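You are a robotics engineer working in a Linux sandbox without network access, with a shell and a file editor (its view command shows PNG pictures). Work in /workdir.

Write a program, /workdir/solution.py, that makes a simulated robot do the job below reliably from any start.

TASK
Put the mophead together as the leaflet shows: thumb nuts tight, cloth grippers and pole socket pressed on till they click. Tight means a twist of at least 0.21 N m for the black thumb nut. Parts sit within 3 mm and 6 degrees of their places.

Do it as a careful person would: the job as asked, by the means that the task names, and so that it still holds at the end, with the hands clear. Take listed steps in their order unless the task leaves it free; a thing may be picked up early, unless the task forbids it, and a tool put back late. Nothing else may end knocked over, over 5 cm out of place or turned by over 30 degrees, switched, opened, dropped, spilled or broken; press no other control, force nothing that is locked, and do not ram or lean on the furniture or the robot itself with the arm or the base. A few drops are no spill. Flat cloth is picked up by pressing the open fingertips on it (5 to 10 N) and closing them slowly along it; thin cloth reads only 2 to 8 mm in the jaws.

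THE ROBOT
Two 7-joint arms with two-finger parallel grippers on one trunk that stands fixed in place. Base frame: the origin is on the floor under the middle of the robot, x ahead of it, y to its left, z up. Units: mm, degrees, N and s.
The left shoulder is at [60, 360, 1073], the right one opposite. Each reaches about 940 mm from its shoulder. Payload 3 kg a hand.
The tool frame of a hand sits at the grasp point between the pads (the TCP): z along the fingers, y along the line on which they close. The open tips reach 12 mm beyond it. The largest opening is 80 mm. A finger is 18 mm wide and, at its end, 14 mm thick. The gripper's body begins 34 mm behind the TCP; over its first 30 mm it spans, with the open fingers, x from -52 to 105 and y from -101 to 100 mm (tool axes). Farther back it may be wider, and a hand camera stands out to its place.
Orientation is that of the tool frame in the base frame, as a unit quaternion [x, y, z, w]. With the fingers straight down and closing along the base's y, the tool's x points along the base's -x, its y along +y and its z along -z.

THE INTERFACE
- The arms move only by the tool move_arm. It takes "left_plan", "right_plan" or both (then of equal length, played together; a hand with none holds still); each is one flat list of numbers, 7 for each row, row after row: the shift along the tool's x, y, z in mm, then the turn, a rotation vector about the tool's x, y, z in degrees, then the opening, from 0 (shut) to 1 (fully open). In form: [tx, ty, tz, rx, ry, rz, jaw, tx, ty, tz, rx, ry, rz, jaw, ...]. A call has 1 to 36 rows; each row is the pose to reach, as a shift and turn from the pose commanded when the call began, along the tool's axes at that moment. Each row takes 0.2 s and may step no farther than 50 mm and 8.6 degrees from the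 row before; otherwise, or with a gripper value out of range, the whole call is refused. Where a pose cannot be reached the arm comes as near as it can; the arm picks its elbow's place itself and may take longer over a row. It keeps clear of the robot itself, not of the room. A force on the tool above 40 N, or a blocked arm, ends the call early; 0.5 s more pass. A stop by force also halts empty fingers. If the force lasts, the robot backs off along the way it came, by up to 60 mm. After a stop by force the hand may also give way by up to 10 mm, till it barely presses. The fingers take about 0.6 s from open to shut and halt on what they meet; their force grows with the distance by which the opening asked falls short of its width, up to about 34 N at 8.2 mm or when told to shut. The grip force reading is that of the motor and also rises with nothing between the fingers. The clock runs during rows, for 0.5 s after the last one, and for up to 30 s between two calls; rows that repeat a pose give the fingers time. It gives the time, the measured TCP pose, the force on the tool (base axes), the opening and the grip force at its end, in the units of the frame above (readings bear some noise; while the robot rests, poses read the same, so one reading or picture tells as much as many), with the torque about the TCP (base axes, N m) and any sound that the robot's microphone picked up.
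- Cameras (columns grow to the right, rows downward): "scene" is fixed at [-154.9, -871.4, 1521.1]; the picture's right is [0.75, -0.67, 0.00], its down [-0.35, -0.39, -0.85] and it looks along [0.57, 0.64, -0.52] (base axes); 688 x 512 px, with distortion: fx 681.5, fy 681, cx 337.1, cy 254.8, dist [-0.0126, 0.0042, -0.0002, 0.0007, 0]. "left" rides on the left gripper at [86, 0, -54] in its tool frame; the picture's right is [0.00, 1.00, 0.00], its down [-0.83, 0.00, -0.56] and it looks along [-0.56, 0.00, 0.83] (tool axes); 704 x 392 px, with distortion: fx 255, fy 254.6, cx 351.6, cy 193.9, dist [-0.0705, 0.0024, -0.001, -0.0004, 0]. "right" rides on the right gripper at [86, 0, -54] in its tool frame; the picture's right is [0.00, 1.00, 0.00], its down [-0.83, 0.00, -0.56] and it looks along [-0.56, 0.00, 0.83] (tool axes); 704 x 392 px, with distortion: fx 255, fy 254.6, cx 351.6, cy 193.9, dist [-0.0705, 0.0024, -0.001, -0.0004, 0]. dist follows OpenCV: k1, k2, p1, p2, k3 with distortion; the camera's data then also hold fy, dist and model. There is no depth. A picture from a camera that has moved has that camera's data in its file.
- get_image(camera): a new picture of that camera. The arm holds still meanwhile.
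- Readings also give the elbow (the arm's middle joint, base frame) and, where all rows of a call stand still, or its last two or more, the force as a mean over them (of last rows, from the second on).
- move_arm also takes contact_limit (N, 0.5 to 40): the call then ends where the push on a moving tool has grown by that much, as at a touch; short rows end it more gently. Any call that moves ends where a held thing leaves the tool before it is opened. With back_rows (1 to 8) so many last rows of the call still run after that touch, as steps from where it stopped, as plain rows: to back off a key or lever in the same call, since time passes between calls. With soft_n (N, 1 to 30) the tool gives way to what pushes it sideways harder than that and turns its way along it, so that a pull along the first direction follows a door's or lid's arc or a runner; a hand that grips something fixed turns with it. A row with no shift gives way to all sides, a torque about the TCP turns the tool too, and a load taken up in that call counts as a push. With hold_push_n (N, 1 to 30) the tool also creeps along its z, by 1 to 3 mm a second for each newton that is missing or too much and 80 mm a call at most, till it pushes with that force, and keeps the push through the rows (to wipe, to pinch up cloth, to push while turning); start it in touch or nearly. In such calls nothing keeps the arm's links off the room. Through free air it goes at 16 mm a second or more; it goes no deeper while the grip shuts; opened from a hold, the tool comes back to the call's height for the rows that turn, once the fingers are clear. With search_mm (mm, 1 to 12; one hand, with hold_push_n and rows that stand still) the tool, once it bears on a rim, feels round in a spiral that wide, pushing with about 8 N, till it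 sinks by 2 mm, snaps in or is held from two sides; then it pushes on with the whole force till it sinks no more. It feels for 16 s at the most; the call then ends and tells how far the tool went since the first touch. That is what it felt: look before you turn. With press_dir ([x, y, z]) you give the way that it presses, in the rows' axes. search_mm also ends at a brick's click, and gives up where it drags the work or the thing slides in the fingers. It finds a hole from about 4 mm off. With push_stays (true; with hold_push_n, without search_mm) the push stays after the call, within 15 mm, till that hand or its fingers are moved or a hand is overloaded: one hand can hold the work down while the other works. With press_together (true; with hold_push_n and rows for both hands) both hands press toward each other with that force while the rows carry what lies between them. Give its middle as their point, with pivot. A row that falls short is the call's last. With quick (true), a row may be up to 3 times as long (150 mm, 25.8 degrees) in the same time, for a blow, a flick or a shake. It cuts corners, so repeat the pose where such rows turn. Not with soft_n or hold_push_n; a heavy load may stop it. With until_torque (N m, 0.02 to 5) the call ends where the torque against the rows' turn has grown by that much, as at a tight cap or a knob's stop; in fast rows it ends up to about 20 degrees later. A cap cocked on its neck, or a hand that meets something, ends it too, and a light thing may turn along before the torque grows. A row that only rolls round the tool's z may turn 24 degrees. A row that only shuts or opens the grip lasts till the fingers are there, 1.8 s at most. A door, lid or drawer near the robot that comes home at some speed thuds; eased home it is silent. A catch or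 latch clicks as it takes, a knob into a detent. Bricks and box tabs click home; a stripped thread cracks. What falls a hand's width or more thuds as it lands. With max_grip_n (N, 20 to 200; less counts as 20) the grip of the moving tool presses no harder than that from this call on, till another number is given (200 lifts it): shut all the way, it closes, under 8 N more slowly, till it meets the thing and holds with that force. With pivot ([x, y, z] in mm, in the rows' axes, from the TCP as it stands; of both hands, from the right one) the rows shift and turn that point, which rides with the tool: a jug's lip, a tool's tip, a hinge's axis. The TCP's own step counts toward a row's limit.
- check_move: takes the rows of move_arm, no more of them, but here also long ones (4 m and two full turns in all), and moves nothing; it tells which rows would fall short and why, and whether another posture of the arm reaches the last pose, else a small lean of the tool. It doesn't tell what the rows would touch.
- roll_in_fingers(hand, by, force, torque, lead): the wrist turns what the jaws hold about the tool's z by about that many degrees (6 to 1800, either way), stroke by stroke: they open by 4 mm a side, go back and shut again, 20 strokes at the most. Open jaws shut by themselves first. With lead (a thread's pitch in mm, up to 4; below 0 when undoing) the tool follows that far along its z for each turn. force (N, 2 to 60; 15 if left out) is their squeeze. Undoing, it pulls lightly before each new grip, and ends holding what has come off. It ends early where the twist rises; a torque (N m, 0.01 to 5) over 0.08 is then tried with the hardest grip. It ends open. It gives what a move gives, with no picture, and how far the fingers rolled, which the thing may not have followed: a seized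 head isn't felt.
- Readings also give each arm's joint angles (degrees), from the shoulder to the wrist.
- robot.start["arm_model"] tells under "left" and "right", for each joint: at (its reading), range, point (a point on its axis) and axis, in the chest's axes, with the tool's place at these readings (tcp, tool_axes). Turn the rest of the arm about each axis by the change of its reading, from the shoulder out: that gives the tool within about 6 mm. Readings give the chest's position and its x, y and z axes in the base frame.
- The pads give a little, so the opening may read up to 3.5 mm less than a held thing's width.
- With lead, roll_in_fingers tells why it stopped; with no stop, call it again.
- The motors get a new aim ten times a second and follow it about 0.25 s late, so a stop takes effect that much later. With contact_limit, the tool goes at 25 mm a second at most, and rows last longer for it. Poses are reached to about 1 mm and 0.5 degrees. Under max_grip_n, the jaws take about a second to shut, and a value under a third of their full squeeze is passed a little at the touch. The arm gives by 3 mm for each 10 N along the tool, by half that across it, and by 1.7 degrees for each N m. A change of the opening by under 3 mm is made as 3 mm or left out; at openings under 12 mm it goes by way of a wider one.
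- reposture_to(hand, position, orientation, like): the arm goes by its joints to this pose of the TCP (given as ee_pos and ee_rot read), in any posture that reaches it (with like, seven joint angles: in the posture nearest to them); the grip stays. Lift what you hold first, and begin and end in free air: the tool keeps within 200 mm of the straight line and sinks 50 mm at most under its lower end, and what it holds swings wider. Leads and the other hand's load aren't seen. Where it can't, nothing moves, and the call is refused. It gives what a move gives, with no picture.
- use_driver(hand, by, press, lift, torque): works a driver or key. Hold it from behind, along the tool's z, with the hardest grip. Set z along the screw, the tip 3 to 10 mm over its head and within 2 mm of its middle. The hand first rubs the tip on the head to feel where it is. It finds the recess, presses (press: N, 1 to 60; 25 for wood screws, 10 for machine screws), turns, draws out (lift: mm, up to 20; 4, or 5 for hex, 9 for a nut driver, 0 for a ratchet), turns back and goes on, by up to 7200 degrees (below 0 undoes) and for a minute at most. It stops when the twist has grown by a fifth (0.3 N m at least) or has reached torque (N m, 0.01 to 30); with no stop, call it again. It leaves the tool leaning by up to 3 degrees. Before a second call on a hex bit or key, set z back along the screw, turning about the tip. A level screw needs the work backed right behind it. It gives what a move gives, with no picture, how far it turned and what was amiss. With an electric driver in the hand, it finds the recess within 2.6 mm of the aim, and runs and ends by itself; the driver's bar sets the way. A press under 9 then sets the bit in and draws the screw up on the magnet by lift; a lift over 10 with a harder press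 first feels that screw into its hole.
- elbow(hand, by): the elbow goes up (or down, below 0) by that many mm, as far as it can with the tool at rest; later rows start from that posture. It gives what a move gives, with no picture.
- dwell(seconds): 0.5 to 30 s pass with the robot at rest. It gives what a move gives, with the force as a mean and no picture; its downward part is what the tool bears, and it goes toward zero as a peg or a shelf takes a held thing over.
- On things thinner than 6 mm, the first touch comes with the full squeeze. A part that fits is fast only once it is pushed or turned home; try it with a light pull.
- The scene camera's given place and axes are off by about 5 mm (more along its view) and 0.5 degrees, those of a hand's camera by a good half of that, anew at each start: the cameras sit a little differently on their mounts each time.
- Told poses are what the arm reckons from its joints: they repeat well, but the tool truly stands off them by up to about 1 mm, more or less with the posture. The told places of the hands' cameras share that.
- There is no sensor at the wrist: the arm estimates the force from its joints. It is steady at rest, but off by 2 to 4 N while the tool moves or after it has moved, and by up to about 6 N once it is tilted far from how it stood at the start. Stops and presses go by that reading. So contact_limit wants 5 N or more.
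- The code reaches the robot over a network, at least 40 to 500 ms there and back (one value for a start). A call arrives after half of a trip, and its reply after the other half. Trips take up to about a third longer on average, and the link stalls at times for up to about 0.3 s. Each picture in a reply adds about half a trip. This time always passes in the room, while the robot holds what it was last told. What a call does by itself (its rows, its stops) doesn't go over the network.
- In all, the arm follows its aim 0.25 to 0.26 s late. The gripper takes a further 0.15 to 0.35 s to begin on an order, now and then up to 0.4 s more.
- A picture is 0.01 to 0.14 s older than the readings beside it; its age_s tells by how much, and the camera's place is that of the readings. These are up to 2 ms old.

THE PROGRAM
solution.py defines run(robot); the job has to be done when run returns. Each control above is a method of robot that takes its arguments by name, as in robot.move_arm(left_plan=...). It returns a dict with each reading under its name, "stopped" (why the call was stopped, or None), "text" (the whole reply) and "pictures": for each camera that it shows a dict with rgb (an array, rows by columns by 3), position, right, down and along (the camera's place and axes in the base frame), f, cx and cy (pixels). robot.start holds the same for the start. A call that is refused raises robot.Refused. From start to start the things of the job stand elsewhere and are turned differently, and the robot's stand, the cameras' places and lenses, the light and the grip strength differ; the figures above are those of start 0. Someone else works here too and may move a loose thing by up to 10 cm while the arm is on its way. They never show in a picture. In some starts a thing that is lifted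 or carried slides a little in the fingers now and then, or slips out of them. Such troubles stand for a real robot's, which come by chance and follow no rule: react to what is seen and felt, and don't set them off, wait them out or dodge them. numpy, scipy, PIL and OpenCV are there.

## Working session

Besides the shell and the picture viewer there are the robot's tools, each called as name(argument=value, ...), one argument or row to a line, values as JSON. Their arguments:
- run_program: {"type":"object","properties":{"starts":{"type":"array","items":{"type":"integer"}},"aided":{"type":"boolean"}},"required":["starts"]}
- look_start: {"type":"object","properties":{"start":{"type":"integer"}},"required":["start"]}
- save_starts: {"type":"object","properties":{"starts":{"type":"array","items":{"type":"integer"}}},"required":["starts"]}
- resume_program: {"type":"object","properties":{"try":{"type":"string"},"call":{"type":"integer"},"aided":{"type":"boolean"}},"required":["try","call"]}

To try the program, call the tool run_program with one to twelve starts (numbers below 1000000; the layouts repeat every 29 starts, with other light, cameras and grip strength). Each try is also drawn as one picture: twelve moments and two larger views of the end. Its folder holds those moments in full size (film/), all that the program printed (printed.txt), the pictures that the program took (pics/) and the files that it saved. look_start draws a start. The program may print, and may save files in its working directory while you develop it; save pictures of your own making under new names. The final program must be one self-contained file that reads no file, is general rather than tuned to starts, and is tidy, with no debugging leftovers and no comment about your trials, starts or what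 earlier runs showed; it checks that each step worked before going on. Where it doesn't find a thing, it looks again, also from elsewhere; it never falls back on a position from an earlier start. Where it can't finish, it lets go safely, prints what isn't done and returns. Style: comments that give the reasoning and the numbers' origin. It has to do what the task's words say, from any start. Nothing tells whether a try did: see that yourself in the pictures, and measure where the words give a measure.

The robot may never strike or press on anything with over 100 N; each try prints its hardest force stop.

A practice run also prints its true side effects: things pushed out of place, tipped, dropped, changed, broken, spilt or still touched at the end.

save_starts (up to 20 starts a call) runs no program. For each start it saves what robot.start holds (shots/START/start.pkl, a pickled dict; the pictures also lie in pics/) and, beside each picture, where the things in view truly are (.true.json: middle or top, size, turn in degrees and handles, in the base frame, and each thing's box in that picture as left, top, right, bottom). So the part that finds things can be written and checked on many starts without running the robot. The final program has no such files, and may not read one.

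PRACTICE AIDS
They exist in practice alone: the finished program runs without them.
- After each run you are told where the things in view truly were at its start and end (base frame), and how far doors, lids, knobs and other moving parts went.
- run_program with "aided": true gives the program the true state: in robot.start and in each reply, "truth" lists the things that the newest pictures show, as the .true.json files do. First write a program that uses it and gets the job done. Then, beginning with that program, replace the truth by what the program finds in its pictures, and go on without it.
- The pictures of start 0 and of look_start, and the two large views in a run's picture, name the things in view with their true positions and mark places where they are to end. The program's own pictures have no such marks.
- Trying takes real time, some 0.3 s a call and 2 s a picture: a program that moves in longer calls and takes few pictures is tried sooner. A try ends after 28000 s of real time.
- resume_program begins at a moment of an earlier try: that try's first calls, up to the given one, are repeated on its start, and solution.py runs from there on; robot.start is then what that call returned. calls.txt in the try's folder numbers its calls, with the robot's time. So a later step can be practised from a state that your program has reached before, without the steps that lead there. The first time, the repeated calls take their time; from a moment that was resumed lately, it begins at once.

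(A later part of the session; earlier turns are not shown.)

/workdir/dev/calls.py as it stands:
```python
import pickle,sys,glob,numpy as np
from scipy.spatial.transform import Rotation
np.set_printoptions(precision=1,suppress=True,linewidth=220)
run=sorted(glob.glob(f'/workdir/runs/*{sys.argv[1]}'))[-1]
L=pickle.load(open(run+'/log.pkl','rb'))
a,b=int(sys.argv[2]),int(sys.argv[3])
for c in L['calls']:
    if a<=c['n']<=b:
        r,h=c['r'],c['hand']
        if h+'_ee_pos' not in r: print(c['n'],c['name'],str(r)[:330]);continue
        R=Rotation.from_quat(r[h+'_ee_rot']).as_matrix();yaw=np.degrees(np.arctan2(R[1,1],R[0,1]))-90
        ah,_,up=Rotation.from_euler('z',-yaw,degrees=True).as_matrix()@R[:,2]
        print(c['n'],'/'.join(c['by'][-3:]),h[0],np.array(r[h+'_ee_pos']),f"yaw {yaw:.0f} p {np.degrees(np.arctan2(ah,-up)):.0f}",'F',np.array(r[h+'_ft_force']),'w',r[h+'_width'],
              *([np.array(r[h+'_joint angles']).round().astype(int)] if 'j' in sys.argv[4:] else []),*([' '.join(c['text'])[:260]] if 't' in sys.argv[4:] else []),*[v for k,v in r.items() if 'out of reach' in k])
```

run_program(
  starts=[1,0,8,9,10,12,16,17,19,20,21,22],
  aided=true,
)

```text
start 1: the program ran to its end; ended at 1030 s after 603 calls; force stops 0; side effects: none; picture: runs/026_start1/film.png
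truly, at the start (base frame, mm): mop frame middle [483.0, 62.0, 764.0], turned -91.0 degrees; swivel post middle [384.0, 273.0, 768.0], turned -180.0 degrees; keeper plate middle [370.0, 102.0, 756.0], turned -91.0 degrees; yellow marker ring middle [443.0, -141.0, 746.0], turned 48.0 degrees; pole socket middle [589.0, 54.0, 754.0], turned -35.0 degrees; black thumb nut middle [359.0, -28.0, 746.0], turned 118.0 degrees; black thumb nut middle [276.0, 142.0, 746.0], turned 90.0 degrees; cloth gripper middle [484.0, 337.0, 748.0], turned 62.0 degrees; cloth gripper middle [596.0, 251.0, 748.0], turned 77.0 degrees; cloth gripper middle [293.0, -126.0, 748.0], turned -12.0 degrees; cloth gripper middle [580.0, -28.0, 748.0], turned -84.0 degrees; new filter middle [550.0, 390.0, 770.0], turned -90.0 degrees; wooden rest middle [370.0, 102.0, 746.0], turned -91.0 degrees; vacuum motor unit middle [630.0, 500.0, 808.0], turned -90.0 degrees; scrap tray middle [660.0, 355.0, 755.0], turned -90.0 degrees; mophead leaflet middle [744.0, 65.0, 873.0], turned -89.0 degrees
truly, at the end (base frame, mm): mop frame middle [482.0, 61.0, 764.0], turned -92.0 degrees; keeper plate middle [482.0, 61.0, 773.0], turned -92.0 degrees; yellow marker ring middle [482.0, 61.0, 783.0], turned 76.0 degrees; pole socket middle [482.0, 60.0, 825.0], turned -167.0 degrees; black thumb nut middle [481.0, 13.0, 783.0], turned 128.0 degrees; black thumb nut middle [483.0, 109.0, 783.0], turned 39.0 degrees; cloth gripper middle [511.0, 164.0, 756.0], turned 107.0 degrees; cloth gripper middle [459.0, 165.0, 756.0], turned 45.0 degrees; cloth gripper middle [453.0, -41.0, 756.0], turned 47.0 degrees; cloth gripper middle [505.0, -42.0, 756.0], turned -26.0 degrees; vacuum motor unit middle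 [630.0, 500.0, 808.0], turned -90.0 degrees; new filter middle [550.0, 390.0, 770.0], turned -90.0 degrees; dosing cup middle [555.0, 695.0, 768.0], turned -90.0 degrees; clogged filter middle [700.0, 590.0, 770.0], turned -90.0 degrees; scrap tray middle [660.0, 355.0, 755.0], turned -90.0 degrees
[603] The mophead is put together.
END calls 603 time 1029.5 cpu 43 looks 83

start 0: the program ran to its end; ended at 1020 s after 585 calls; force stops 0; side effects: none; picture: runs/026_start0/film.png
truly, at the start (base frame, mm): mop frame middle [603.0, -53.0, 764.0], turned -92.0 degrees; swivel post middle [662.0, 137.0, 768.0], turned -131.0 degrees; keeper plate middle [465.0, -43.0, 756.0], turned -93.0 degrees; yellow marker ring middle [687.0, -255.0, 746.0], turned -149.0 degrees; pole socket middle [553.0, -245.0, 754.0], turned -173.0 degrees; black thumb nut middle [408.0, -55.0, 746.0], turned -4.0 degrees; black thumb nut middle [399.0, -200.0, 746.0], turned 49.0 degrees; cloth gripper middle [567.0, 191.0, 748.0], turned -66.0 degrees; cloth gripper middle [459.0, 93.0, 748.0], turned -115.0 degrees; cloth gripper middle [506.0, 253.0, 748.0], turned -97.0 degrees; cloth gripper middle [404.0, 112.0, 748.0], turned -9.0 degrees; new filter middle [650.0, 290.0, 770.0], turned -90.0 degrees; wooden rest middle [465.0, -43.0, 746.0], turned -93.0 degrees; vacuum motor unit middle [730.0, 400.0, 808.0], turned -90.0 degrees; scrap tray middle [760.0, 255.0, 755.0], turned -90.0 degrees; mophead leaflet middle [837.0, -63.0, 873.0], turned -88.0 degrees
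truly, at the end (base frame, mm): mop frame middle [602.0, -50.0, 764.0], turned -92.0 degrees; keeper plate middle [603.0, -49.0, 773.0], turned -92.0 degrees; yellow marker ring middle [602.0, -50.0, 783.0], turned -23.0 degrees; pole socket middle [603.0, -49.0, 825.0], turned 76.0 degrees; black thumb nut middle [604.0, -2.0, 783.0], turned -29.0 degrees; black thumb nut middle [600.0, -98.0, 783.0], turned 9.0 degrees; cloth gripper middle [632.0, 52.0, 756.0], turned -38.0 degrees; cloth gripper middle [624.0, -154.0, 756.0], turned -163.0 degrees; cloth gripper middle [580.0, 54.0, 756.0], turned -84.0 degrees; cloth gripper middle [572.0, -152.0, 756.0], turned -56.0 degrees; dosing cup middle [655.0, 595.0, 768.0], turned -90.0 degrees; vacuum motor unit middle [730.0, 400.0, 808.0], turned -90.0 degrees; new filter middle [650.0, 290.0, 770.0], turned -90.0 degrees
[514] Looking again: the socket is not where it was seen.
[585] The mophead is put together.
END calls 585 time 1019.6 cpu 48 looks 90

start 8: the program ran to its end; ended at 1017 s after 615 calls; force stops 0; side effects: none; picture: runs/026_start8/film.png
truly, at the start (base frame, mm): mop frame middle [575.0, -51.0, 764.0], turned 76.0 degrees; swivel post middle [541.0, 245.0, 768.0], turned 129.0 degrees; keeper plate middle [392.0, 48.0, 756.0], turned -73.0 degrees; yellow marker ring middle [542.0, -231.0, 746.0], turned -158.0 degrees; pole socket middle [427.0, -109.0, 754.0], turned 114.0 degrees; black thumb nut middle [315.0, 157.0, 746.0], turned -136.0 degrees; black thumb nut middle [396.0, 195.0, 746.0], turned -176.0 degrees; cloth gripper middle [569.0, 153.0, 748.0], turned -169.0 degrees; cloth gripper middle [313.0, 50.0, 748.0], turned 20.0 degrees; cloth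 gripper middle [424.0, -198.0, 748.0], turned 138.0 degrees; cloth gripper middle [347.0, -238.0, 748.0], turned -16.0 degrees; new filter middle [600.0, 290.0, 770.0], turned -90.0 degrees; scrap tray middle [710.0, 255.0, 755.0], turned -90.0 degrees; vacuum motor unit middle [680.0, 400.0, 808.0], turned -90.0 degrees; wooden rest middle [392.0, 48.0, 746.0], turned -73.0 degrees; mophead leaflet middle [793.0, -44.0, 873.0], turned -86.0 degrees
truly, at the end (base frame, mm): mop frame middle [576.0, -50.0, 764.0], turned 77.0 degrees; swivel post middle [576.0, -50.0, 783.0], turned 77.0 degrees; keeper plate middle [576.0, -50.0, 773.0], turned -103.0 degrees; yellow marker ring middle [576.0, -49.0, 783.0], turned -176.0 degrees; pole socket middle [576.0, -49.0, 825.0], turned -58.0 degrees; black thumb nut middle [565.0, -97.0, 783.0], turned -154.0 degrees; black thumb nut middle [586.0, -3.0, 783.0], turned 121.0 degrees; cloth gripper middle [624.0, 44.0, 756.0], turned 102.0 degrees; cloth gripper middle [574.0, 56.0, 756.0], turned 37.0 degrees; cloth gripper middle [577.0, -156.0, 756.0], turned 120.0 degrees; cloth gripper middle [527.0, -144.0, 756.0], turned 16.0 degrees; dosing cup middle [605.0, 595.0, 768.0], turned -90.0 degrees; vacuum motor unit middle [680.0, 400.0, 808.0], turned -90.0 degrees; new filter middle [600.0, 290.0, 770.0], turned -90.0 degrees; clogged filter middle [750.0, 490.0, 770.0], turned -90.0 degrees
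[37] Looking again: the jaws closed to 0.0 mm where the cloth gripper was.
[615] The mophead is put together.
END calls 615 time 1016.8 cpu 64 looks 92

start 9: the program ran to its end; ended at 974 s after 591 calls; force stops 0; side effects: none; picture: runs/026_start9/film.png
truly, at the start (base frame, mm): mop frame middle [458.0, -22.0, 764.0], turned -90.0 degrees; swivel post middle [450.0, 206.0, 768.0], turned 179.0 degrees; keeper plate middle [369.0, -123.0, 756.0], turned -89.0 degrees; yellow marker ring middle [310.0, -14.0, 746.0], turned 115.0 degrees; pole socket middle [292.0, -174.0, 754.0], turned 125.0 degrees; black thumb nut middle [575.0, -182.0, 746.0], turned 137.0 degrees; black thumb nut middle [292.0, -254.0, 746.0], turned 32.0 degrees; cloth gripper middle [297.0, 186.0, 748.0], turned -169.0 degrees; cloth gripper middle [568.0, 21.0, 748.0], turned -104.0 degrees; cloth gripper middle [306.0, 64.0, 748.0], turned -162.0 degrees; cloth gripper middle [497.0, -272.0, 748.0], turned 59.0 degrees; new filter middle [550.0, 290.0, 770.0], turned -90.0 degrees; mophead leaflet middle [739.0, -44.0, 873.0], turned -88.0 degrees; wooden rest middle [369.0, -123.0, 746.0], turned -89.0 degrees; scrap tray middle [660.0, 255.0, 755.0], turned -90.0 degrees; vacuum motor unit middle [630.0, 400.0, 808.0], turned -90.0 degrees
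truly, at the end (base frame, mm): mop frame middle [457.0, -18.0, 764.0], turned -92.0 degrees; keeper plate middle [458.0, -17.0, 773.0], turned -92.0 degrees; yellow marker ring middle [457.0, -17.0, 783.0], turned 126.0 degrees; pole socket middle [457.0, -17.0, 825.0], turned -93.0 degrees; black thumb nut middle [455.0, -66.0, 783.0], turned 173.0 degrees; black thumb nut middle [459.0, 30.0, 783.0], turned 99.0 degrees; cloth gripper middle [435.0, 86.0, 756.0], turned -127.0 degrees; cloth gripper middle [487.0, 84.0, 756.0], turned -152.0 degrees; cloth gripper middle [426.0, -119.0, 756.0], turned 141.0 degrees; cloth gripper middle [478.0, -122.0, 756.0], turned 72.0 degrees; dosing cup middle [555.0, 595.0, 768.0], turned -90.0 degrees; vacuum motor unit middle [630.0, 400.0, 808.0], turned -90.0 degrees; new filter middle [550.0, 290.0, 770.0], turned -90.0 degrees; clogged filter middle [700.0, 490.0, 770.0], turned -90.0 degrees; peg board middle [710.0, 605.0, 765.0], turned -90.0 degrees
[591] The mophead is put together.
END calls 591 time 973.8 cpu 40 looks 82

start 10: the program ran to its end; ended at 1103 s after 636 calls; force stops 1, the hardest at 40 N; side effects: none; picture: runs/026_start10/film.png
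truly, at the start (base frame, mm): mop frame middle [521.0, -60.0, 764.0], turned 98.0 degrees; swivel post middle [510.0, 179.0, 768.0], turned -136.0 degrees; keeper plate middle [408.0, 8.0, 756.0], turned -90.0 degrees; yellow marker ring middle [660.0, -68.0, 746.0], turned 40.0 degrees; pole socket middle [314.0, -125.0, 754.0], turned -142.0 degrees; black thumb nut middle [560.0, 251.0, 746.0], turned -155.0 degrees; black thumb nut middle [650.0, 21.0, 746.0], turned 87.0 degrees; cloth gripper middle [399.0, -132.0, 748.0], turned -102.0 degrees; cloth gripper middle [351.0, 149.0, 748.0], turned 162.0 degrees; cloth gripper middle [601.0, 167.0, 748.0], turned -164.0 degrees; cloth gripper middle [349.0, 23.0, 748.0], turned 32.0 degrees; new filter middle [600.0, 340.0, 770.0], turned -90.0 degrees; scrap tray middle [710.0, 305.0, 755.0], turned -90.0 degrees; vacuum motor unit middle [680.0, 450.0, 808.0], turned -90.0 degrees; crevice nozzle middle [830.0, 270.0, 762.0], turned -90.0 degrees; wooden rest middle [408.0, 8.0, 746.0], turned -90.0 degrees
truly, at the end (base frame, mm): mop frame middle [520.0, -58.0, 764.0], turned 97.0 degrees; keeper plate middle [520.0, -58.0, 773.0], turned -82.0 degrees; yellow marker ring middle [520.0, -57.0, 783.0], turned 106.0 degrees; pole socket middle [521.0, -57.0, 824.0], turned -67.0 degrees; black thumb nut middle [514.0, -10.0, 783.0], turned 86.0 degrees; black thumb nut middle [527.0, -105.0, 783.0], turned 137.0 degrees; cloth gripper middle [560.0, -156.0, 756.0], turned -79.0 degrees; cloth gripper middle [533.0, 48.0, 756.0], turned -169.0 degrees; cloth gripper middle [481.0, 41.0, 756.0], turned -108.0 degrees; cloth gripper middle [508.0, -163.0, 756.0], turned -81.0 degrees; dosing cup middle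 [605.0, 645.0, 768.0], turned -90.0 degrees; vacuum motor unit middle [680.0, 450.0, 808.0], turned -90.0 degrees; new filter middle [600.0, 340.0, 770.0], turned -90.0 degrees; clogged filter middle [750.0, 540.0, 770.0], turned -90.0 degrees
[131] Looking again: the cloth gripper is not where it was seen.
[636] The mophead is put together.
END calls 636 time 1102.5 cpu 60 looks 94

start 12: the program ran to its end; ended at 976 s after 593 calls; force stops 0; side effects: none; picture: runs/026_start12/film.png
truly, at the start (base frame, mm): mop frame middle [625.0, 61.0, 764.0], turned 89.0 degrees; swivel post middle [557.0, 274.0, 768.0], turned -55.0 degrees; keeper plate middle [520.0, -45.0, 756.0], turned -77.0 degrees; yellow marker ring middle [407.0, -185.0, 746.0], turned -125.0 degrees; pole socket middle [497.0, -170.0, 754.0], turned 75.0 degrees; black thumb nut middle [477.0, 252.0, 746.0], turned 154.0 degrees; black thumb nut middle [426.0, -62.0, 746.0], turned -125.0 degrees; cloth gripper middle [403.0, 59.0, 748.0], turned 10.0 degrees; cloth gripper middle [415.0, 168.0, 748.0], turned 167.0 degrees; cloth gripper middle [628.0, 238.0, 748.0], turned -140.0 degrees; cloth gripper middle [587.0, -211.0, 748.0], turned 173.0 degrees; new filter middle [650.0, 340.0, 770.0], turned -90.0 degrees; wooden rest middle [520.0, -45.0, 746.0], turned -77.0 degrees; scrap tray middle [760.0, 305.0, 755.0], turned -90.0 degrees; vacuum motor unit middle [730.0, 450.0, 808.0], turned -90.0 degrees; mophead leaflet middle [879.0, -9.0, 873.0], turned -91.0 degrees
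truly, at the end (base frame, mm): mop frame middle [625.0, 63.0, 764.0], turned 89.0 degrees; keeper plate middle [624.0, 64.0, 773.0], turned -91.0 degrees; yellow marker ring middle [625.0, 63.0, 783.0], turned -34.0 degrees; pole socket middle [625.0, 64.0, 825.0], turned -106.0 degrees; black thumb nut middle [626.0, 111.0, 783.0], turned 147.0 degrees; black thumb nut middle [624.0, 15.0, 783.0], turned -177.0 degrees; cloth gripper middle [597.0, -40.0, 756.0], turned -36.0 degrees; cloth gripper middle [653.0, 165.0, 756.0], turned 136.0 degrees; cloth gripper middle [601.0, 166.0, 756.0], turned 143.0 degrees; cloth gripper middle [649.0, -41.0, 756.0], turned 94.0 degrees; dosing cup middle [655.0, 645.0, 768.0], turned -90.0 degrees; new filter middle [650.0, 340.0, 770.0], turned -90.0 degrees; vacuum motor unit middle [730.0, 450.0, 808.0], turned -90.0 degrees
[36] Looking again: the jaws closed to 0.0 mm where the cloth gripper was.
[593] The mophead is put together.
END calls 593 time 975.9 cpu 60 looks 90

start 16: the program ran to its end; ended at 1069 s after 640 calls; force stops 0; side effects: none; picture: runs/026_start16/film.png
truly, at the start (base frame, mm): mop frame middle [479.0, 62.0, 764.0], turned -83.0 degrees; swivel post middle [344.0, 268.0, 768.0], turned -98.0 degrees; keeper plate middle [347.0, 151.0, 756.0], turned -71.0 degrees; yellow marker ring middle [294.0, -19.0, 746.0], turned -151.0 degrees; pole socket middle [600.0, -54.0, 754.0], turned -106.0 degrees; black thumb nut middle [589.0, 176.0, 746.0], turned -46.0 degrees; black thumb nut middle [556.0, -123.0, 746.0], turned -11.0 degrees; cloth gripper middle [592.0, 62.0, 748.0], turned -172.0 degrees; cloth gripper middle [398.0, 252.0, 748.0], turned -171.0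 degrees; cloth gripper middle [496.0, 313.0, 748.0], turned 139.0 degrees; cloth gripper middle [344.0, -105.0, 748.0], turned 108.0 degrees; mophead leaflet middle [752.0, 34.0, 873.0], turned -92.0 degrees; wooden rest middle [347.0, 151.0, 746.0], turned -71.0 degrees; new filter middle [550.0, 390.0, 770.0], turned -90.0 degrees; scrap tray middle [660.0, 355.0, 755.0], turned -90.0 degrees; vacuum motor unit middle [630.0, 500.0, 808.0], turned -90.0 degrees
truly, at the end (base frame, mm): mop frame middle [479.0, 60.0, 764.0], turned -83.0 degrees; keeper plate middle [478.0, 60.0, 773.0], turned -83.0 degrees; yellow marker ring middle [479.0, 60.0, 783.0], turned -129.0 degrees; pole socket middle [479.0, 59.0, 825.0], turned -42.0 degrees; black thumb nut middle [473.0, 108.0, 783.0], turned -119.0 degrees; black thumb nut middle [485.0, 13.0, 783.0], turned 22.0 degrees; cloth gripper middle [518.0, -39.0, 756.0], turned 105.0 degrees; cloth gripper middle [440.0, 159.0, 756.0], turned -179.0 degrees; cloth gripper middle [492.0, 166.0, 756.0], turned 161.0 degrees; cloth gripper middle [466.0, -45.0, 756.0], turned 71.0 degrees; vacuum motor unit middle [630.0, 500.0, 808.0], turned -90.0 degrees; new filter middle [550.0, 390.0, 770.0], turned -90.0 degrees; dosing cup middle [555.0, 695.0, 768.0], turned -90.0 degrees; clogged filter middle [700.0, 590.0, 770.0], turned -90.0 degrees; scrap tray middle [660.0, 355.0, 755.0], turned -90.0 degrees
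[66] Looking again: the jaws closed to 0.0 mm where the cloth gripper was.
[640] The mophead is put together.
END calls 640 time 1069.0 cpu 66 looks 94

start 17: the program ran to its end; ended at 1673 s after 818 calls; force stops 0; side effects: none; picture: runs/026_start17/film.png
truly, at the start (base frame, mm): mop frame middle [625.0, 48.0, 764.0], turned -100.0 degrees; swivel post middle [762.0, 186.0, 768.0], turned -97.0 degrees; keeper plate middle [495.0, 12.0, 756.0], turned -93.0 degrees; yellow marker ring middle [746.0, -52.0, 746.0], turned -123.0 degrees; pole socket middle [514.0, -161.0, 754.0], turned -54.0 degrees; black thumb nut middle [435.0, -121.0, 746.0], turned -58.0 degrees; black thumb nut middle [675.0, -172.0, 746.0], turned 61.0 degrees; cloth gripper middle [658.0, 229.0, 748.0], turned -20.0 degrees; cloth gripper middle [501.0, 285.0, 748.0], turned 93.0 degrees; cloth gripper middle [441.0, 208.0, 748.0], turned 63.0 degrees; cloth gripper middle [411.0, 66.0, 748.0], turned 180.0 degrees; new filter middle [700.0, 340.0, 770.0], turned -90.0 degrees; wooden rest middle [495.0, 12.0, 746.0], turned -93.0 degrees; mophead leaflet middle [910.0, -12.0, 873.0], turned -93.0 degrees; vacuum motor unit middle [780.0, 450.0, 808.0], turned -90.0 degrees; scrap tray middle [810.0, 305.0, 755.0], turned -90.0 degrees
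truly, at the end (base frame, mm): mop frame middle [623.0, 34.0, 764.0], turned -101.0 degrees; keeper plate middle [623.0, 34.0, 773.0], turned -101.0 degrees; yellow marker ring middle [623.0, 34.0, 783.0], turned -12.0 degrees; pole socket middle [624.0, 34.0, 825.0], turned 172.0 degrees; black thumb nut middle [632.0, 82.0, 783.0], turned -126.0 degrees; black thumb nut middle [614.0, -13.0, 783.0], turned 39.0 degrees; cloth gripper middle [668.0, 131.0, 756.0], turned -136.0 degrees; cloth gripper middle [617.0, 140.0, 756.0], turned -132.0 degrees; cloth gripper middle [578.0, -62.0, 756.0], turned 38.0 degrees; cloth gripper middle [629.0, -72.0, 756.0], turned -146.0 degrees; dosing cup middle [705.0, 645.0, 768.0], turned -90.0 degrees; new filter middle [700.0, 340.0, 770.0], turned -90.0 degrees
[73] Looking again: the jaws closed to 0.0 mm where the cloth gripper was.
[163] Looking again: the cloth gripper does not go into its place.
[207] Looking again: the cloth gripper slipped out of the left hand.
[281] Looking again: the cloth gripper is not where it was seen.
[716] Looking again: the socket slipped out of the right hand.
[818] The mophead is put together.
END calls 818 time 1673.3 cpu 140 looks 138

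start 19: the program ran to its end; ended at 962 s after 587 calls; force stops 0; side effects: none; picture: runs/026_start19/film.png
truly, at the start (base frame, mm): mop frame middle [502.0, 66.0, 764.0], turned -89.0 degrees; swivel post middle [375.0, 227.0, 768.0], turned -95.0 degrees; keeper plate middle [390.0, 38.0, 756.0], turned -69.0 degrees; yellow marker ring middle [599.0, -34.0, 746.0], turned 61.0 degrees; pole socket middle [376.0, -177.0, 754.0], turned 44.0 degrees; black thumb nut middle [471.0, 374.0, 746.0], turned 68.0 degrees; black thumb nut middle [607.0, 85.0, 746.0], turned 168.0 degrees; cloth gripper middle [608.0, 192.0, 748.0], turned 51.0 degrees; cloth gripper middle [402.0, 301.0, 748.0], turned -71.0 degrees; cloth gripper middle [500.0, 316.0, 748.0], turned 51.0 degrees; cloth gripper middle [522.0, -154.0, 748.0], turned 20.0 degrees; new filter middle [600.0, 390.0, 770.0], turned -90.0 degrees; scrap tray middle [710.0, 355.0, 755.0], turned -90.0 degrees; vacuum motor unit middle [680.0, 500.0, 808.0], turned -90.0 degrees; mophead leaflet middle [767.0, 61.0, 873.0], turned -89.0 degrees; wooden rest middle [390.0, 38.0, 746.0], turned -69.0 degrees
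truly, at the end (base frame, mm): mop frame middle [503.0, 66.0, 764.0], turned -89.0 degrees; keeper plate middle [503.0, 65.0, 773.0], turned -90.0 degrees; yellow marker ring middle [503.0, 66.0, 783.0], turned 106.0 degrees; pole socket middle [504.0, 65.0, 825.0], turned -44.0 degrees; black thumb nut middle [502.0, 114.0, 783.0], turned 23.0 degrees; black thumb nut middle [503.0, 18.0, 783.0], turned 81.0 degrees; cloth gripper middle [478.0, -38.0, 756.0], turned 22.0 degrees; cloth gripper middle [476.0, 168.0, 756.0], turned -10.0 degrees; cloth gripper middle [528.0, 169.0, 756.0], turned 37.0 degrees; cloth gripper middle [530.0, -37.0, 756.0], turned 35.0 degrees; new filter middle [600.0, 390.0, 770.0], turned -90.0 degrees; vacuum motor unit middle [680.0, 500.0, 808.0], turned -90.0 degrees; clogged filter middle [750.0, 590.0, 770.0], turned -90.0 degrees
[587] The mophead is put together.
END calls 587 time 962.0 cpu 41 looks 81

start 20: the program ran to its end; ended at 1054 s after 599 calls; force stops 0; side effects: none; picture: runs/026_start20/film.png
truly, at the start (base frame, mm): mop frame middle [664.0, 34.0, 764.0], turned 81.0 degrees; swivel post middle [395.0, 197.0, 768.0], turned 22.0 degrees; keeper plate middle [458.0, 38.0, 756.0], turned -85.0 degrees; yellow marker ring middle [667.0, -197.0, 746.0], turned -64.0 degrees; pole socket middle [526.0, -87.0, 754.0], turned -100.0 degrees; black thumb nut middle [527.0, 80.0, 746.0], turned -101.0 degrees; black thumb nut middle [389.0, -44.0, 746.0], turned 36.0 degrees; cloth gripper middle [544.0, 9.0, 748.0], turned 169.0 degrees; cloth gripper middle [591.0, 226.0, 748.0], turned -86.0 degrees; cloth gripper middle [419.0, -203.0, 748.0], turned 35.0 degrees; cloth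 gripper middle [480.0, -174.0, 748.0], turned 136.0 degrees; wooden rest middle [458.0, 38.0, 746.0], turned -85.0 degrees; new filter middle [650.0, 340.0, 770.0], turned -90.0 degrees; scrap tray middle [760.0, 305.0, 755.0], turned -90.0 degrees; vacuum motor unit middle [730.0, 450.0, 808.0], turned -90.0 degrees; mophead leaflet middle [865.0, -13.0, 873.0], turned -87.0 degrees
truly, at the end (base frame, mm): mop frame middle [667.0, 35.0, 764.0], turned 80.0 degrees; keeper plate middle [668.0, 34.0, 773.0], turned -100.0 degrees; yellow marker ring middle [668.0, 34.0, 783.0], turned -41.0 degrees; pole socket middle [668.0, 34.0, 825.0], turned 50.0 degrees; black thumb nut middle [659.0, -13.0, 783.0], turned 169.0 degrees; black thumb nut middle [675.0, 82.0, 783.0], turned -9.0 degrees; cloth gripper middle [675.0, -71.0, 756.0], turned 174.0 degrees; cloth gripper middle [658.0, 140.0, 756.0], turned 145.0 degrees; cloth gripper middle [624.0, -63.0, 756.0], turned 81.0 degrees; new filter middle [650.0, 340.0, 770.0], turned -90.0 degrees; vacuum motor unit middle [730.0, 450.0, 808.0], turned -90.0 degrees
[98] Looking again: the jaws closed to 0.0 mm where the cloth gripper was.
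[599] The mophead is put together.
END calls 599 time 1054.1 cpu 56 looks 89

start 21: the program ran to its end; ended at 1107 s after 584 calls; force stops 0; side effects: none; picture: runs/026_start21/film.png
truly, at the start (base frame, mm): mop frame middle [580.0, 19.0, 764.0], turned 100.0 degrees; swivel post middle [478.0, 218.0, 768.0], turned -115.0 degrees; keeper plate middle [471.0, -8.0, 756.0], turned -90.0 degrees; yellow marker ring middle [658.0, -213.0, 746.0], turned 139.0 degrees; pole socket middle [406.0, -181.0, 754.0], turned -39.0 degrees; black thumb nut middle [633.0, 193.0, 746.0], turned -90.0 degrees; black thumb nut middle [687.0, 67.0, 746.0], turned -178.0 degrees; cloth gripper middle [483.0, -184.0, 748.0], turned 17.0 degrees; cloth gripper middle [392.0, 79.0, 748.0], turned 167.0 degrees; cloth gripper middle [468.0, 150.0, 748.0], turned -88.0 degrees; cloth gripper middle [408.0, -77.0, 748.0], turned 139.0 degrees; new filter middle [650.0, 340.0, 770.0], turned -90.0 degrees; scrap tray middle [760.0, 305.0, 755.0], turned -90.0 degrees; vacuum motor unit middle [730.0, 450.0, 808.0], turned -90.0 degrees; wooden rest middle [471.0, -8.0, 746.0], turned -90.0 degrees; crevice nozzle middle [880.0, 270.0, 762.0], turned -90.0 degrees
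truly, at the end (base frame, mm): mop frame middle [584.0, 15.0, 764.0], turned 98.0 degrees; swivel post middle [584.0, 16.0, 783.0], turned -82.0 degrees; keeper plate middle [584.0, 15.0, 773.0], turned -81.0 degrees; yellow marker ring middle [584.0, 16.0, 783.0], turned -137.0 degrees; pole socket middle [584.0, 16.0, 825.0], turned -28.0 degrees; black thumb nut middle [577.0, 63.0, 783.0], turned -57.0 degrees; black thumb nut middle [591.0, -32.0, 783.0], turned 153.0 degrees; cloth gripper middle [624.0, -83.0, 756.0], turned 11.0 degrees; cloth gripper middle [543.0, 113.0, 756.0], turned -139.0 degrees; cloth gripper middle [594.0, 121.0, 756.0], turned -84.0 degrees; cloth gripper middle [573.0, -90.0, 756.0], turned 132.0 degrees; new filter middle [650.0, 340.0, 770.0], turned -90.0 degrees; vacuum motor unit middle [730.0, 450.0, 808.0], turned -90.0 degrees
[584] The mophead is put together.
END calls 584 time 1107.1 cpu 39 looks 82

start 22: the program ran to its end; ended at 1371 s after 730 calls; force stops 0; side effects: none; picture: runs/026_start22/film.png
truly, at the start (base frame, mm): mop frame middle [465.0, -41.0, 764.0], turned -92.0 degrees; swivel post middle [393.0, 178.0, 768.0], turned -93.0 degrees; keeper plate middle [343.0, 21.0, 756.0], turned -78.0 degrees; yellow marker ring middle [578.0, -131.0, 746.0], turned 89.0 degrees; pole socket middle [330.0, -148.0, 754.0], turned -172.0 degrees; black thumb nut middle [309.0, -225.0, 746.0], turned 87.0 degrees; black thumb nut middle [276.0, 22.0, 746.0], turned -21.0 degrees; cloth gripper middle [533.0, 190.0, 748.0], turned -167.0 degrees; cloth gripper middle [289.0, 173.0, 748.0], turned -4.0 degrees; cloth gripper middle [334.0, -85.0, 748.0], turned 85.0 degrees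; cloth gripper middle [567.0, -233.0, 748.0], turned 110.0 degrees; new filter middle [550.0, 290.0, 770.0], turned -90.0 degrees; scrap tray middle [660.0, 255.0, 755.0], turned -90.0 degrees; wooden rest middle [343.0, 21.0, 746.0], turned -78.0 degrees; vacuum motor unit middle [630.0, 400.0, 808.0], turned -90.0 degrees; mophead leaflet middle [761.0, -62.0, 873.0], turned -92.0 degrees
truly, at the end (base frame, mm): mop frame middle [465.0, -41.0, 764.0], turned -93.0 degrees; keeper plate middle [465.0, -41.0, 773.0], turned -92.0 degrees; yellow marker ring middle [465.0, -42.0, 783.0], turned 147.0 degrees; pole socket middle [466.0, -42.0, 825.0], turned 72.0 degrees; black thumb nut middle [467.0, 7.0, 783.0], turned 125.0 degrees; black thumb nut middle [463.0, -89.0, 783.0], turned -58.0 degrees; cloth gripper middle [496.0, 60.0, 756.0], turned 70.0 degrees; cloth gripper middle [444.0, 63.0, 756.0], turned -139.0 degrees; cloth gripper middle [434.0, -143.0, 756.0], turned 38.0 degrees; cloth gripper middle [486.0, -146.0, 756.0], turned 137.0 degrees; vacuum motor unit middle [630.0, 400.0, 808.0], turned -90.0 degrees; new filter middle [550.0, 290.0, 770.0], turned -90.0 degrees; clogged filter middle [700.0, 490.0, 770.0], turned -90.0 degrees; peg board middle [710.0, 605.0, 765.0], turned -90.0 degrees
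[112] Looking again: the cloth gripper slipped out of the right hand.
[202] Looking again: the cloth gripper is not where it was seen.
[265] Looking again: the post slipped out of the left hand.
[640] Looking again: the jaws closed to 0.0 mm where the ring was.
[730] The mophead is put together.
END calls 730 time 1371.3 cpu 112 looks 119
```

```bash
cd /workdir; grep -n "stopped why" runs/026_start10/notes.txt | cut -c1-260; grep -n -B6 "passed its limit" runs/026_start10/notes.txt | cut -c1-200; echo; awk -F'[][ ]' '$2>=140 && $2<=300' runs/026_start17/notes.txt | grep -v find_parts | cut -c1-210
```

```text
55:[116 t=186] stopped why=stopped in row 3 (left hand): it sank and bears again, or is held from two sides; the commanded pose is now the measured one by=['assemble', 'mount', 'put', 'bear_down']
141:[409 t=681] stopped why=stopped in row 5 (right hand): the force on the tool passed its limit at 40 N (the readings are from after the stop); the commanded pose is now the me by=['tighten', 'hold_frame', 'touch_down', 'lower']
135-[399 t=665] follow_frame kind=frame look=69 share=0.76 n=615 at=[520.8 -61.3 740. ] moved=[-0.3  0.   0. ] err=[-0.2 -0.3  0. ]
136-[399 t=665] follow_load kind=nut look=69 share=1.00 n=112 at=[514.3 -13.1 798.8] moved=[ 0. -0.  0.] err=[ 0.3 -0.1 -0.2]
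137-[400 t=667] touch by=['mount', 'put', 'lower'] hand=left z=788.90 force=[1.9, 0.3, 2.2] stopped=True w=26.70 went=[]
138-[404 t=671] follow_frame kind=frame look=70 share=0.79 n=804 at=[520.4 -61.2 740. ] moved=[-0.4  0.1  0. ] err=[-0.6 -0.2  0. ]
139-[404 t=671] inspect kind=nut look=70 share=1.00 n=136 at=[514.3 -13.5 788.6] moved=[ 0.2  0.1 -0.4] err=[ 0.3 -0.5 -0.4]
140-[407 t=678] follow_frame kind=frame look=71 share=0.81 n=449 at=[520.8 -62.3 740. ] moved=[ 0.4 -1.1  0. ] err=[-0.2 -1.3  0. ]
141:[409 t=681] stopped why=stopped in row 5 (right hand): the force on the tool passed its limit at 40 N (the readings are from after the stop); the commanded pose is now the me by=['tighten', 'hold_

[142 t=267] follow_frame kind=frame look=37 share=0.86 n=283 at=[624.5  46.5 740. ] moved=[-0.6 -1.2  0. ] err=[-1.5 -0.5  0. ]
[142 t=267] follow_load kind=cloth gripper look=37 share=0.44 n=60 at=[669.1 143.9 767.2] moved=[0. 0. 0.] err=[1.1 1.9 4.2]
[145 t=271] touch by=['mount', 'put', 'lower'] hand=left z=765.00 force=[-2.1, 0.5, 1.5] stopped=True w=28.20 went=[]
[146 t=274] touch by=['mount', 'put', 'bear_down'] hand=left z=765.00 force=[-2.0, 2.0, 6.9] stopped=False w=28.20 went=[]
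[147 t=290] touch by=['mount', 'put', 'bear_down'] hand=left z=761.90 force=[0.6, 1.2, 7.7] stopped=False w=28.20 went=['uch: [-2.2, 0.2, -3.1]']
[150 t=293] follow_frame kind=frame look=38 share=0.91 n=390 at=[619.8  40.7 740. ] moved=[-4.6 -5.8  0. ] err=[-1.2 -0.3  0. ]
[150 t=293] follow_load kind=cloth gripper look=38 share=0.36 n=63 at=[666.4 143.2 788.3] moved=[0.  0.7 0. ] err=[1.4 5.2 4.3]
[154 t=297] follow_frame kind=frame look=39 share=0.90 n=286 at=[619.8  40.6 740. ] moved=[-0.1 -0.1  0. ] err=[-1.2 -0.4  0. ]
[154 t=297] follow_load kind=cloth gripper look=39 share=0.59 n=60 at=[661.6 139.4 767.2] moved=[0.1 1.  0. ] err=[1.6 6.4 4.2]
[157 t=300] follow_frame kind=frame look=40 share=0.89 n=295 at=[619.6  40.6 740. ] moved=[-0.2 -0.   0. ] err=[-1.4 -0.4  0. ]
[157 t=300] follow_load kind=cloth gripper look=40 share=0.52 n=60 at=[662.4 136.6 767.3] moved=[ 0.9 -0.4  0. ] err=[2.4 5.6 4.3]
[159 t=303] touch by=['mount', 'put', 'lower'] hand=left z=767.20 force=[-1.1, 1.0, 2.9] stopped=True w=28.20 went=[]
[160 t=305] touch by=['mount', 'put', 'bear_down'] hand=left z=767.09 force=[-0.9, 0.3, 7.3] stopped=False w=28.20 went=[]
[161 t=322] touch by=['mount', 'put', 'bear_down'] hand=left z=764.78 force=[-9.1, -0.7, 11.7] stopped=False w=28.20 went=['ouch: [0.4, 1.0, -2.5]']
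[163 t=325] PRINT text=('Looking again: the cloth gripper does not go into its place.',)
[182 t=380] touch by=['survey', 'set_down', 'lower'] hand=left z=753.89 force=[-2.9, 0.7, 0.9] stopped=True w=28.20 went=[]
[198 t=425] PLAN kind=cloth gripper tilt=0.00 hand=left grasp=[594.6 224.2 760.  -45.    0. ] width=29 next=[658.6 133.6 768.  -98.2   0. ] clearance=15.44
[200 t=428] locate kind=cloth gripper look=53 share=0.97 n=67 at=[594.1 224.6 748. ] moved=[-0.5  0.4  0. ] err=[-0.9  0.6  0. ]
[207 t=440] stopped why=stopped in row 4 (left hand): the held thing left the tool; the commanded pose is now the measured one by=['mount', 'put', 'travel', 'go']
[207 t=440] PRINT text=('Looking again: the cloth gripper slipped out of the left hand.',)
[233 t=507] FALLEN kind=cloth gripper looks=[60, 61, 62] spot=[585.9 245.8 753.6] score=0.81 at=[587.  242.8 747.7] tilt=180.00 true=([587.0, 243.0, 748.0], 180)
[234 t=507] PLAN kind=cloth gripper tilt=0.00 hand=left grasp=[657.4 229.8 760.   15.    0. ] width=29 next=[658.5 133.7 768.  -53.2   0. ] clearance=18.03
[236 t=515] locate kind=cloth gripper look=63 share=0.99 n=68 at=[656.6 229.2 748. ] moved=[-0.7 -0.6  0. ] err=[-1.4  0.2  0. ]
[245 t=531] follow_frame kind=frame look=64 share=0.98 n=364 at=[617.   35.6 740. ] moved=[-1.   0.1  0. ] err=[-1.  -0.4  0. ]
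[245 t=531] follow_load kind=cloth gripper look=64 share=0.82 n=50 at=[657.6 131.8 792.9] moved=[-0.4 -1.2  0. ] err=[-0.4 -0.2 -0.1]
[248 t=534] follow_frame kind=frame look=65 share=0.89 n=268 at=[617.   35.2 740. ] moved=[-0.1 -0.3  0. ] err=[-1.  -0.8  0. ]
[248 t=534] follow_load kind=cloth gripper look=65 share=0.78 n=51 at=[657.6 133.7 767. ] moved=[-0.1 -0.1  0. ] err=[-0.4 -0.3  0. ]
[249 t=536] touch by=['mount', 'put', 'lower'] hand=left z=757.60 force=[-2.1, 0.2, 1.2] stopped=True w=28.20 went=[]
[253 t=540] follow_frame kind=frame look=66 share=0.90 n=415 at=[617.   35.4 740. ] moved=[0.1 0.1 0. ] err=[-1.  -0.6  0. ]
[253 t=540] inspect kind=cloth gripper look=66 share=0.79 n=104 at=[657.8 133.7 756.8] moved=[ 0.   0.2 -0.7] err=[-1.2 -0.3 -0.2]
[255 t=543] follow_frame kind=frame look=67 share=0.89 n=395 at=[617.3  35.3 740. ] moved=[ 0.2 -0.1  0. ] err=[-0.7 -0.7  0. ]
[257 t=546] touch by=['press_home', 'touch_down', 'lower'] hand=left z=777.60 force=[-2.4, 0.3, 1.5] stopped=True w=0.00 went=[]
[258 t=550] sound heard=['heard: snap'] by=['assemble', 'mount', 'press_home', 'push']
[258 t=550] touch by=['mount', 'press_home', 'push'] hand=left z=776.40 force=[-12.5, 5.1, 27.2] stopped=False w=0.00 went=[]
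[261 t=553] follow_frame kind=frame look=68 share=0.90 n=394 at=[617.2  35.6 740. ] moved=[-0.1  0.3  0. ] err=[-0.8 -0.4  0. ]
[261 t=553] inspect kind=cloth gripper look=68 share=0.96 n=103 at=[657.8 134.  756.1] moved=[-0.   0.3  0.1] err=[-1.2  0.   0.1]
[264 t=558] PLAN kind=cloth gripper tilt=180.00 hand=left grasp=[ 583.5  242.3  757.9 -172.3  -45. ] width=29 next=30 clearance=12.97
[267 t=566] locate kind=cloth gripper look=69 share=0.79 n=59 at=[586.3 243.3 747.7] moved=[-0.7  0.5  0. ] err=[-0.7  0.3 -0.3]
[276 t=584] touch by=['fetch', 'set_down', 'lower'] hand=left z=756.30 force=[-0.6, 1.6, 2.4] stopped=True w=25.30 went=[]
[279 t=586] PLAN kind=cloth gripper tilt=90.00 hand=left grasp=[ 574.   260.   760.  -175.6  -45. ] width=29 next=30 clearance=15.04
[281 t=590] locate kind=cloth gripper look=70 share=0.26 n=67 at=[593.  254.7 754.6] moved=[ 8.5 -6.1  0. ] err=[-12.   -4.3   6.6]
[281 t=590] PRINT text=('Looking again: the cloth gripper is not where it was seen.',)
[298 t=642] PLAN kind=cloth gripper tilt=0.00 hand=left grasp=[604.3 258.8 760.  -90.    0. ] width=29 next=[607.4 141.2 768.  -53.3   0. ] clearance=29.25
[300 t=646] locate kind=cloth gripper look=77 share=0.94 n=69 at=[603.9 258.9 748. ] moved=[-0.4  0.1  0. ] err=[-1.1 -0.1  0. ]
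```

View /workdir/runs/026_start20/film.png

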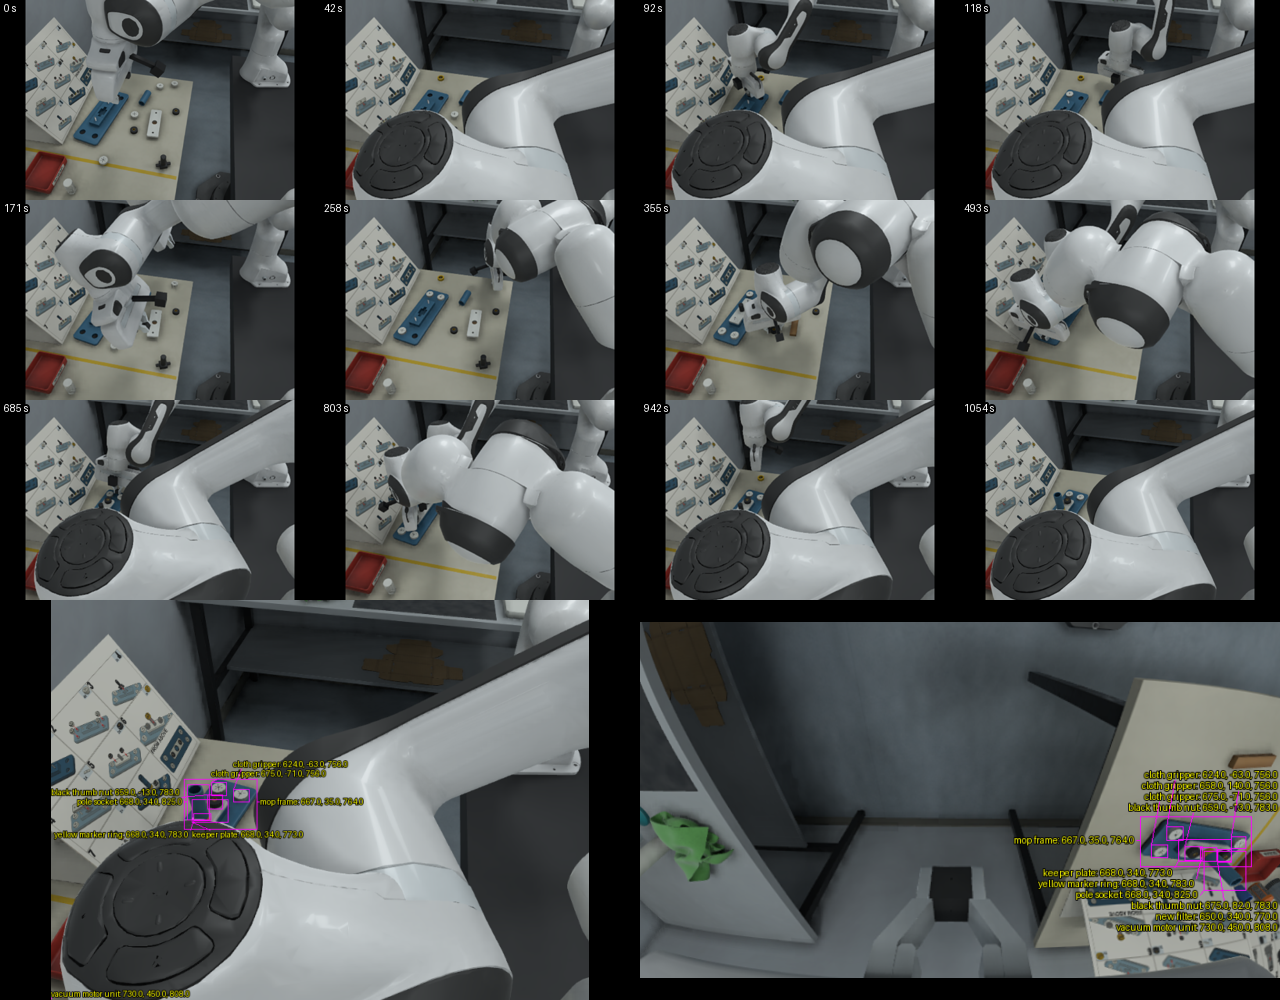

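```bash
cd /workdir && for r in runs/026_*; do echo $r snaps $(grep -c "heard: snap" $r/notes.txt) other: $(grep "sound" $r/notes.txt | grep -v "snap" | cut -d= -f2 | cut -c1-30 | sort | uniq -c | tr '\n' ' '); done; grep "inspect kind=cloth" runs/026_start20/notes.txt | cut -c1-160; python dev/calls.py 026_start10 405 413 j t | cut -c1-330
```

```text
runs/026_start0 snaps 5 other:
runs/026_start1 snaps 5 other:
runs/026_start10 snaps 5 other:
runs/026_start12 snaps 5 other:
runs/026_start16 snaps 5 other:
runs/026_start17 snaps 5 other:
runs/026_start19 snaps 5 other:
runs/026_start20 snaps 5 other:
runs/026_start21 snaps 5 other:
runs/026_start22 snaps 5 other:
runs/026_start8 snaps 5 other:
runs/026_start9 snaps 5 other:
[52 t=98] inspect kind=cloth gripper look=18 share=0.86 n=102 at=[673.1 -71.3 756.7] moved=[ 0.  -0.3 -0.8] err=[-0.9  0.7 -0.3]
[60 t=108] inspect kind=cloth gripper look=20 share=0.98 n=101 at=[673.1 -71.5 755.9] moved=[-0.2 -0.2 -0.1] err=[-0.9  0.5 -0.1]
[81 t=133] inspect kind=cloth gripper look=25 share=0.94 n=102 at=[621.1 -62.7 756.9] moved=[-0.2 -0.2 -0.6] err=[-0.9  1.3 -0.1]
[89 t=145] inspect kind=cloth gripper look=27 share=0.97 n=101 at=[621.1 -63.  756.1] moved=[-0.2 -0.2  0.1] err=[-0.9  1.   0.1]
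[137 t=235] inspect kind=cloth gripper look=39 share=0.90 n=103 at=[706.2 131.1 756.9] moved=[-0.4  0.3 -0.6] err=[ 0.2 -0.9 -0.1]
[145 t=246] inspect kind=cloth gripper look=41 share=0.98 n=105 at=[706.2 130.9 756. ] moved=[-0.4  0.1  0. ] err=[-0.8 -0.1  0. ]
[171 t=282] inspect kind=cloth gripper look=46 share=0.95 n=107 at=[654.6 140.3 755.9] moved=[-0.3  0.3 -1.6] err=[-0.4 -0.7 -0.1]
[173 t=283] inspect kind=cloth gripper look=47 share=0.95 n=104 at=[654.7 140.1 756. ] moved=[-0.2  0.3 -0. ] err=[-0.3 -0.9 -0. ]
405 work_with/travel/go l [ 401.3  519.7 1040.5] yaw -0 p 0 F [ 1.  -0.7  0.8] w 37.5 [  3 -32 -27 151 -16  58 -12] 
406 touch_down/travel/go r [ 537.6 -183.7  813. ] yaw -262 p 16 F [ 1.  -0.1  0.3] w 0.0 [   1   22   17  136   25   22 -104] 
407 get_image {'stopped': None, 'taken': ''}
408 hold_frame/touch_down/go r [ 536.9 -185.2  778.3] yaw -262 p 16 F [1.3 0.2 0.1] w 0.0 [   0   28   18  135   25   18 -105] 
409 hold_frame/touch_down/lower r [ 536.9 -185.5  769.2] yaw -262 p 16 F [ 0.9 -0.5  0.1] w 6.9 [   0   29   18  134   25   17 -106] stops so far: 1, the hardest at 40 N stopped in row 5 (right hand): the force on the tool passed its limit at 40 N (the readings are from after the stop); the commanded pose is now the measured one
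410 tighten/hold_frame/bear_down r [ 536.8 -185.2  769. ] yaw -262 p 16 F [-4.2 -0.9 15.3] w 0.0 [   0   29   18  134   25   17 -106] stops so far: 1, the hardest at 40 N
411 tighten/travel/go l [515.1 -14.7 843. ] yaw -82 p 0 F [ 1.3 -0.3  0.7] w 37.5 [ 42  27  -2 119   2  34 -44] stops so far: 1, the hardest at 40 N
412 get_image {'stopped': None, 'taken': ''}
413 mount/tighten/go l [514.6 -11.3 815. ] yaw -82 p 0 F [ 1.9 -0.3  0.7] w 37.5 [ 41  30  -2 119   2  31 -44] stops so far: 1, the hardest at 40 N
```

```bash
cd /workdir && grep -h " torque " runs/026_*/notes.txt | awk '{print $4,$5}' | sed 's/swept=//; s/of=//' | awk '{printf "%d/%d ", $1,$2} END{print ""}'; grep -h "find_parts" runs/026_*/notes.txt | sed 's/.*share=\([0-9.]*\).*/\1/' | sort -n | head -12 | tr '\n' ' '; echo; for k in follow_load follow_frame inspect locate; do echo $k $(grep -h " $k " runs/026_*/notes.txt | sed 's/.*share=\([0-9.]*\).*/\1/' | sort -n | head -16 | tr '\n' ' '); done; grep -h " bore " runs/026_*/notes.txt | sed 's/.*r=//' | sort -n | tr '\n' ' '
```

```text
4/120 3/120 1/120 2/120 6/120 5/120 3/120 3/120 5/120 5/120 27/120 120/120 0/120 120/120 0/120 0/120 2/120 3/120 2/120 0/120 2/120 1/120 21/120 4/120 0/120 0/120 8/120 9/120 0/120 0/120 0/120 0/120 0/120 1/120 1/120 13/120 0/120 0/120 120/120 0/120 1/120 2/120 12/120 4/120 3/120 5/120 4/120 2/120 1/120 23/120 0/120 2/120 2/120 
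0.74 0.76 0.76 0.78 0.80 0.80 0.81 0.81 0.83 0.83 0.84 0.85 
follow_load 0.36 0.39 0.39 0.41 0.42 0.42 0.43 0.43 0.44 0.44 0.44 0.45 0.45 0.47 0.47 0.48
follow_frame 0.57 0.58 0.59 0.63 0.63 0.65 0.66 0.68 0.69 0.70 0.70 0.70 0.71 0.71 0.71 0.71
inspect 0.51 0.57 0.58 0.58 0.58 0.59 0.60 0.61 0.64 0.70 0.75 0.76 0.77 0.79 0.79 0.79
locate 0.00 0.00 0.25 0.26 0.77 0.79 0.82 0.82 0.83 0.85 0.87 0.87 0.88 0.88 0.88 0.88
8.80 8.90 8.95 8.95 9.35 9.75 9.80 9.85 10.35 10.50 10.55 10.65 10.65 10.70 10.70 10.70 10.75 10.75 10.80 10.80 10.85 10.85 10.85 10.90 10.95 10.95 11.05 11.15 11.30 11.35 
```

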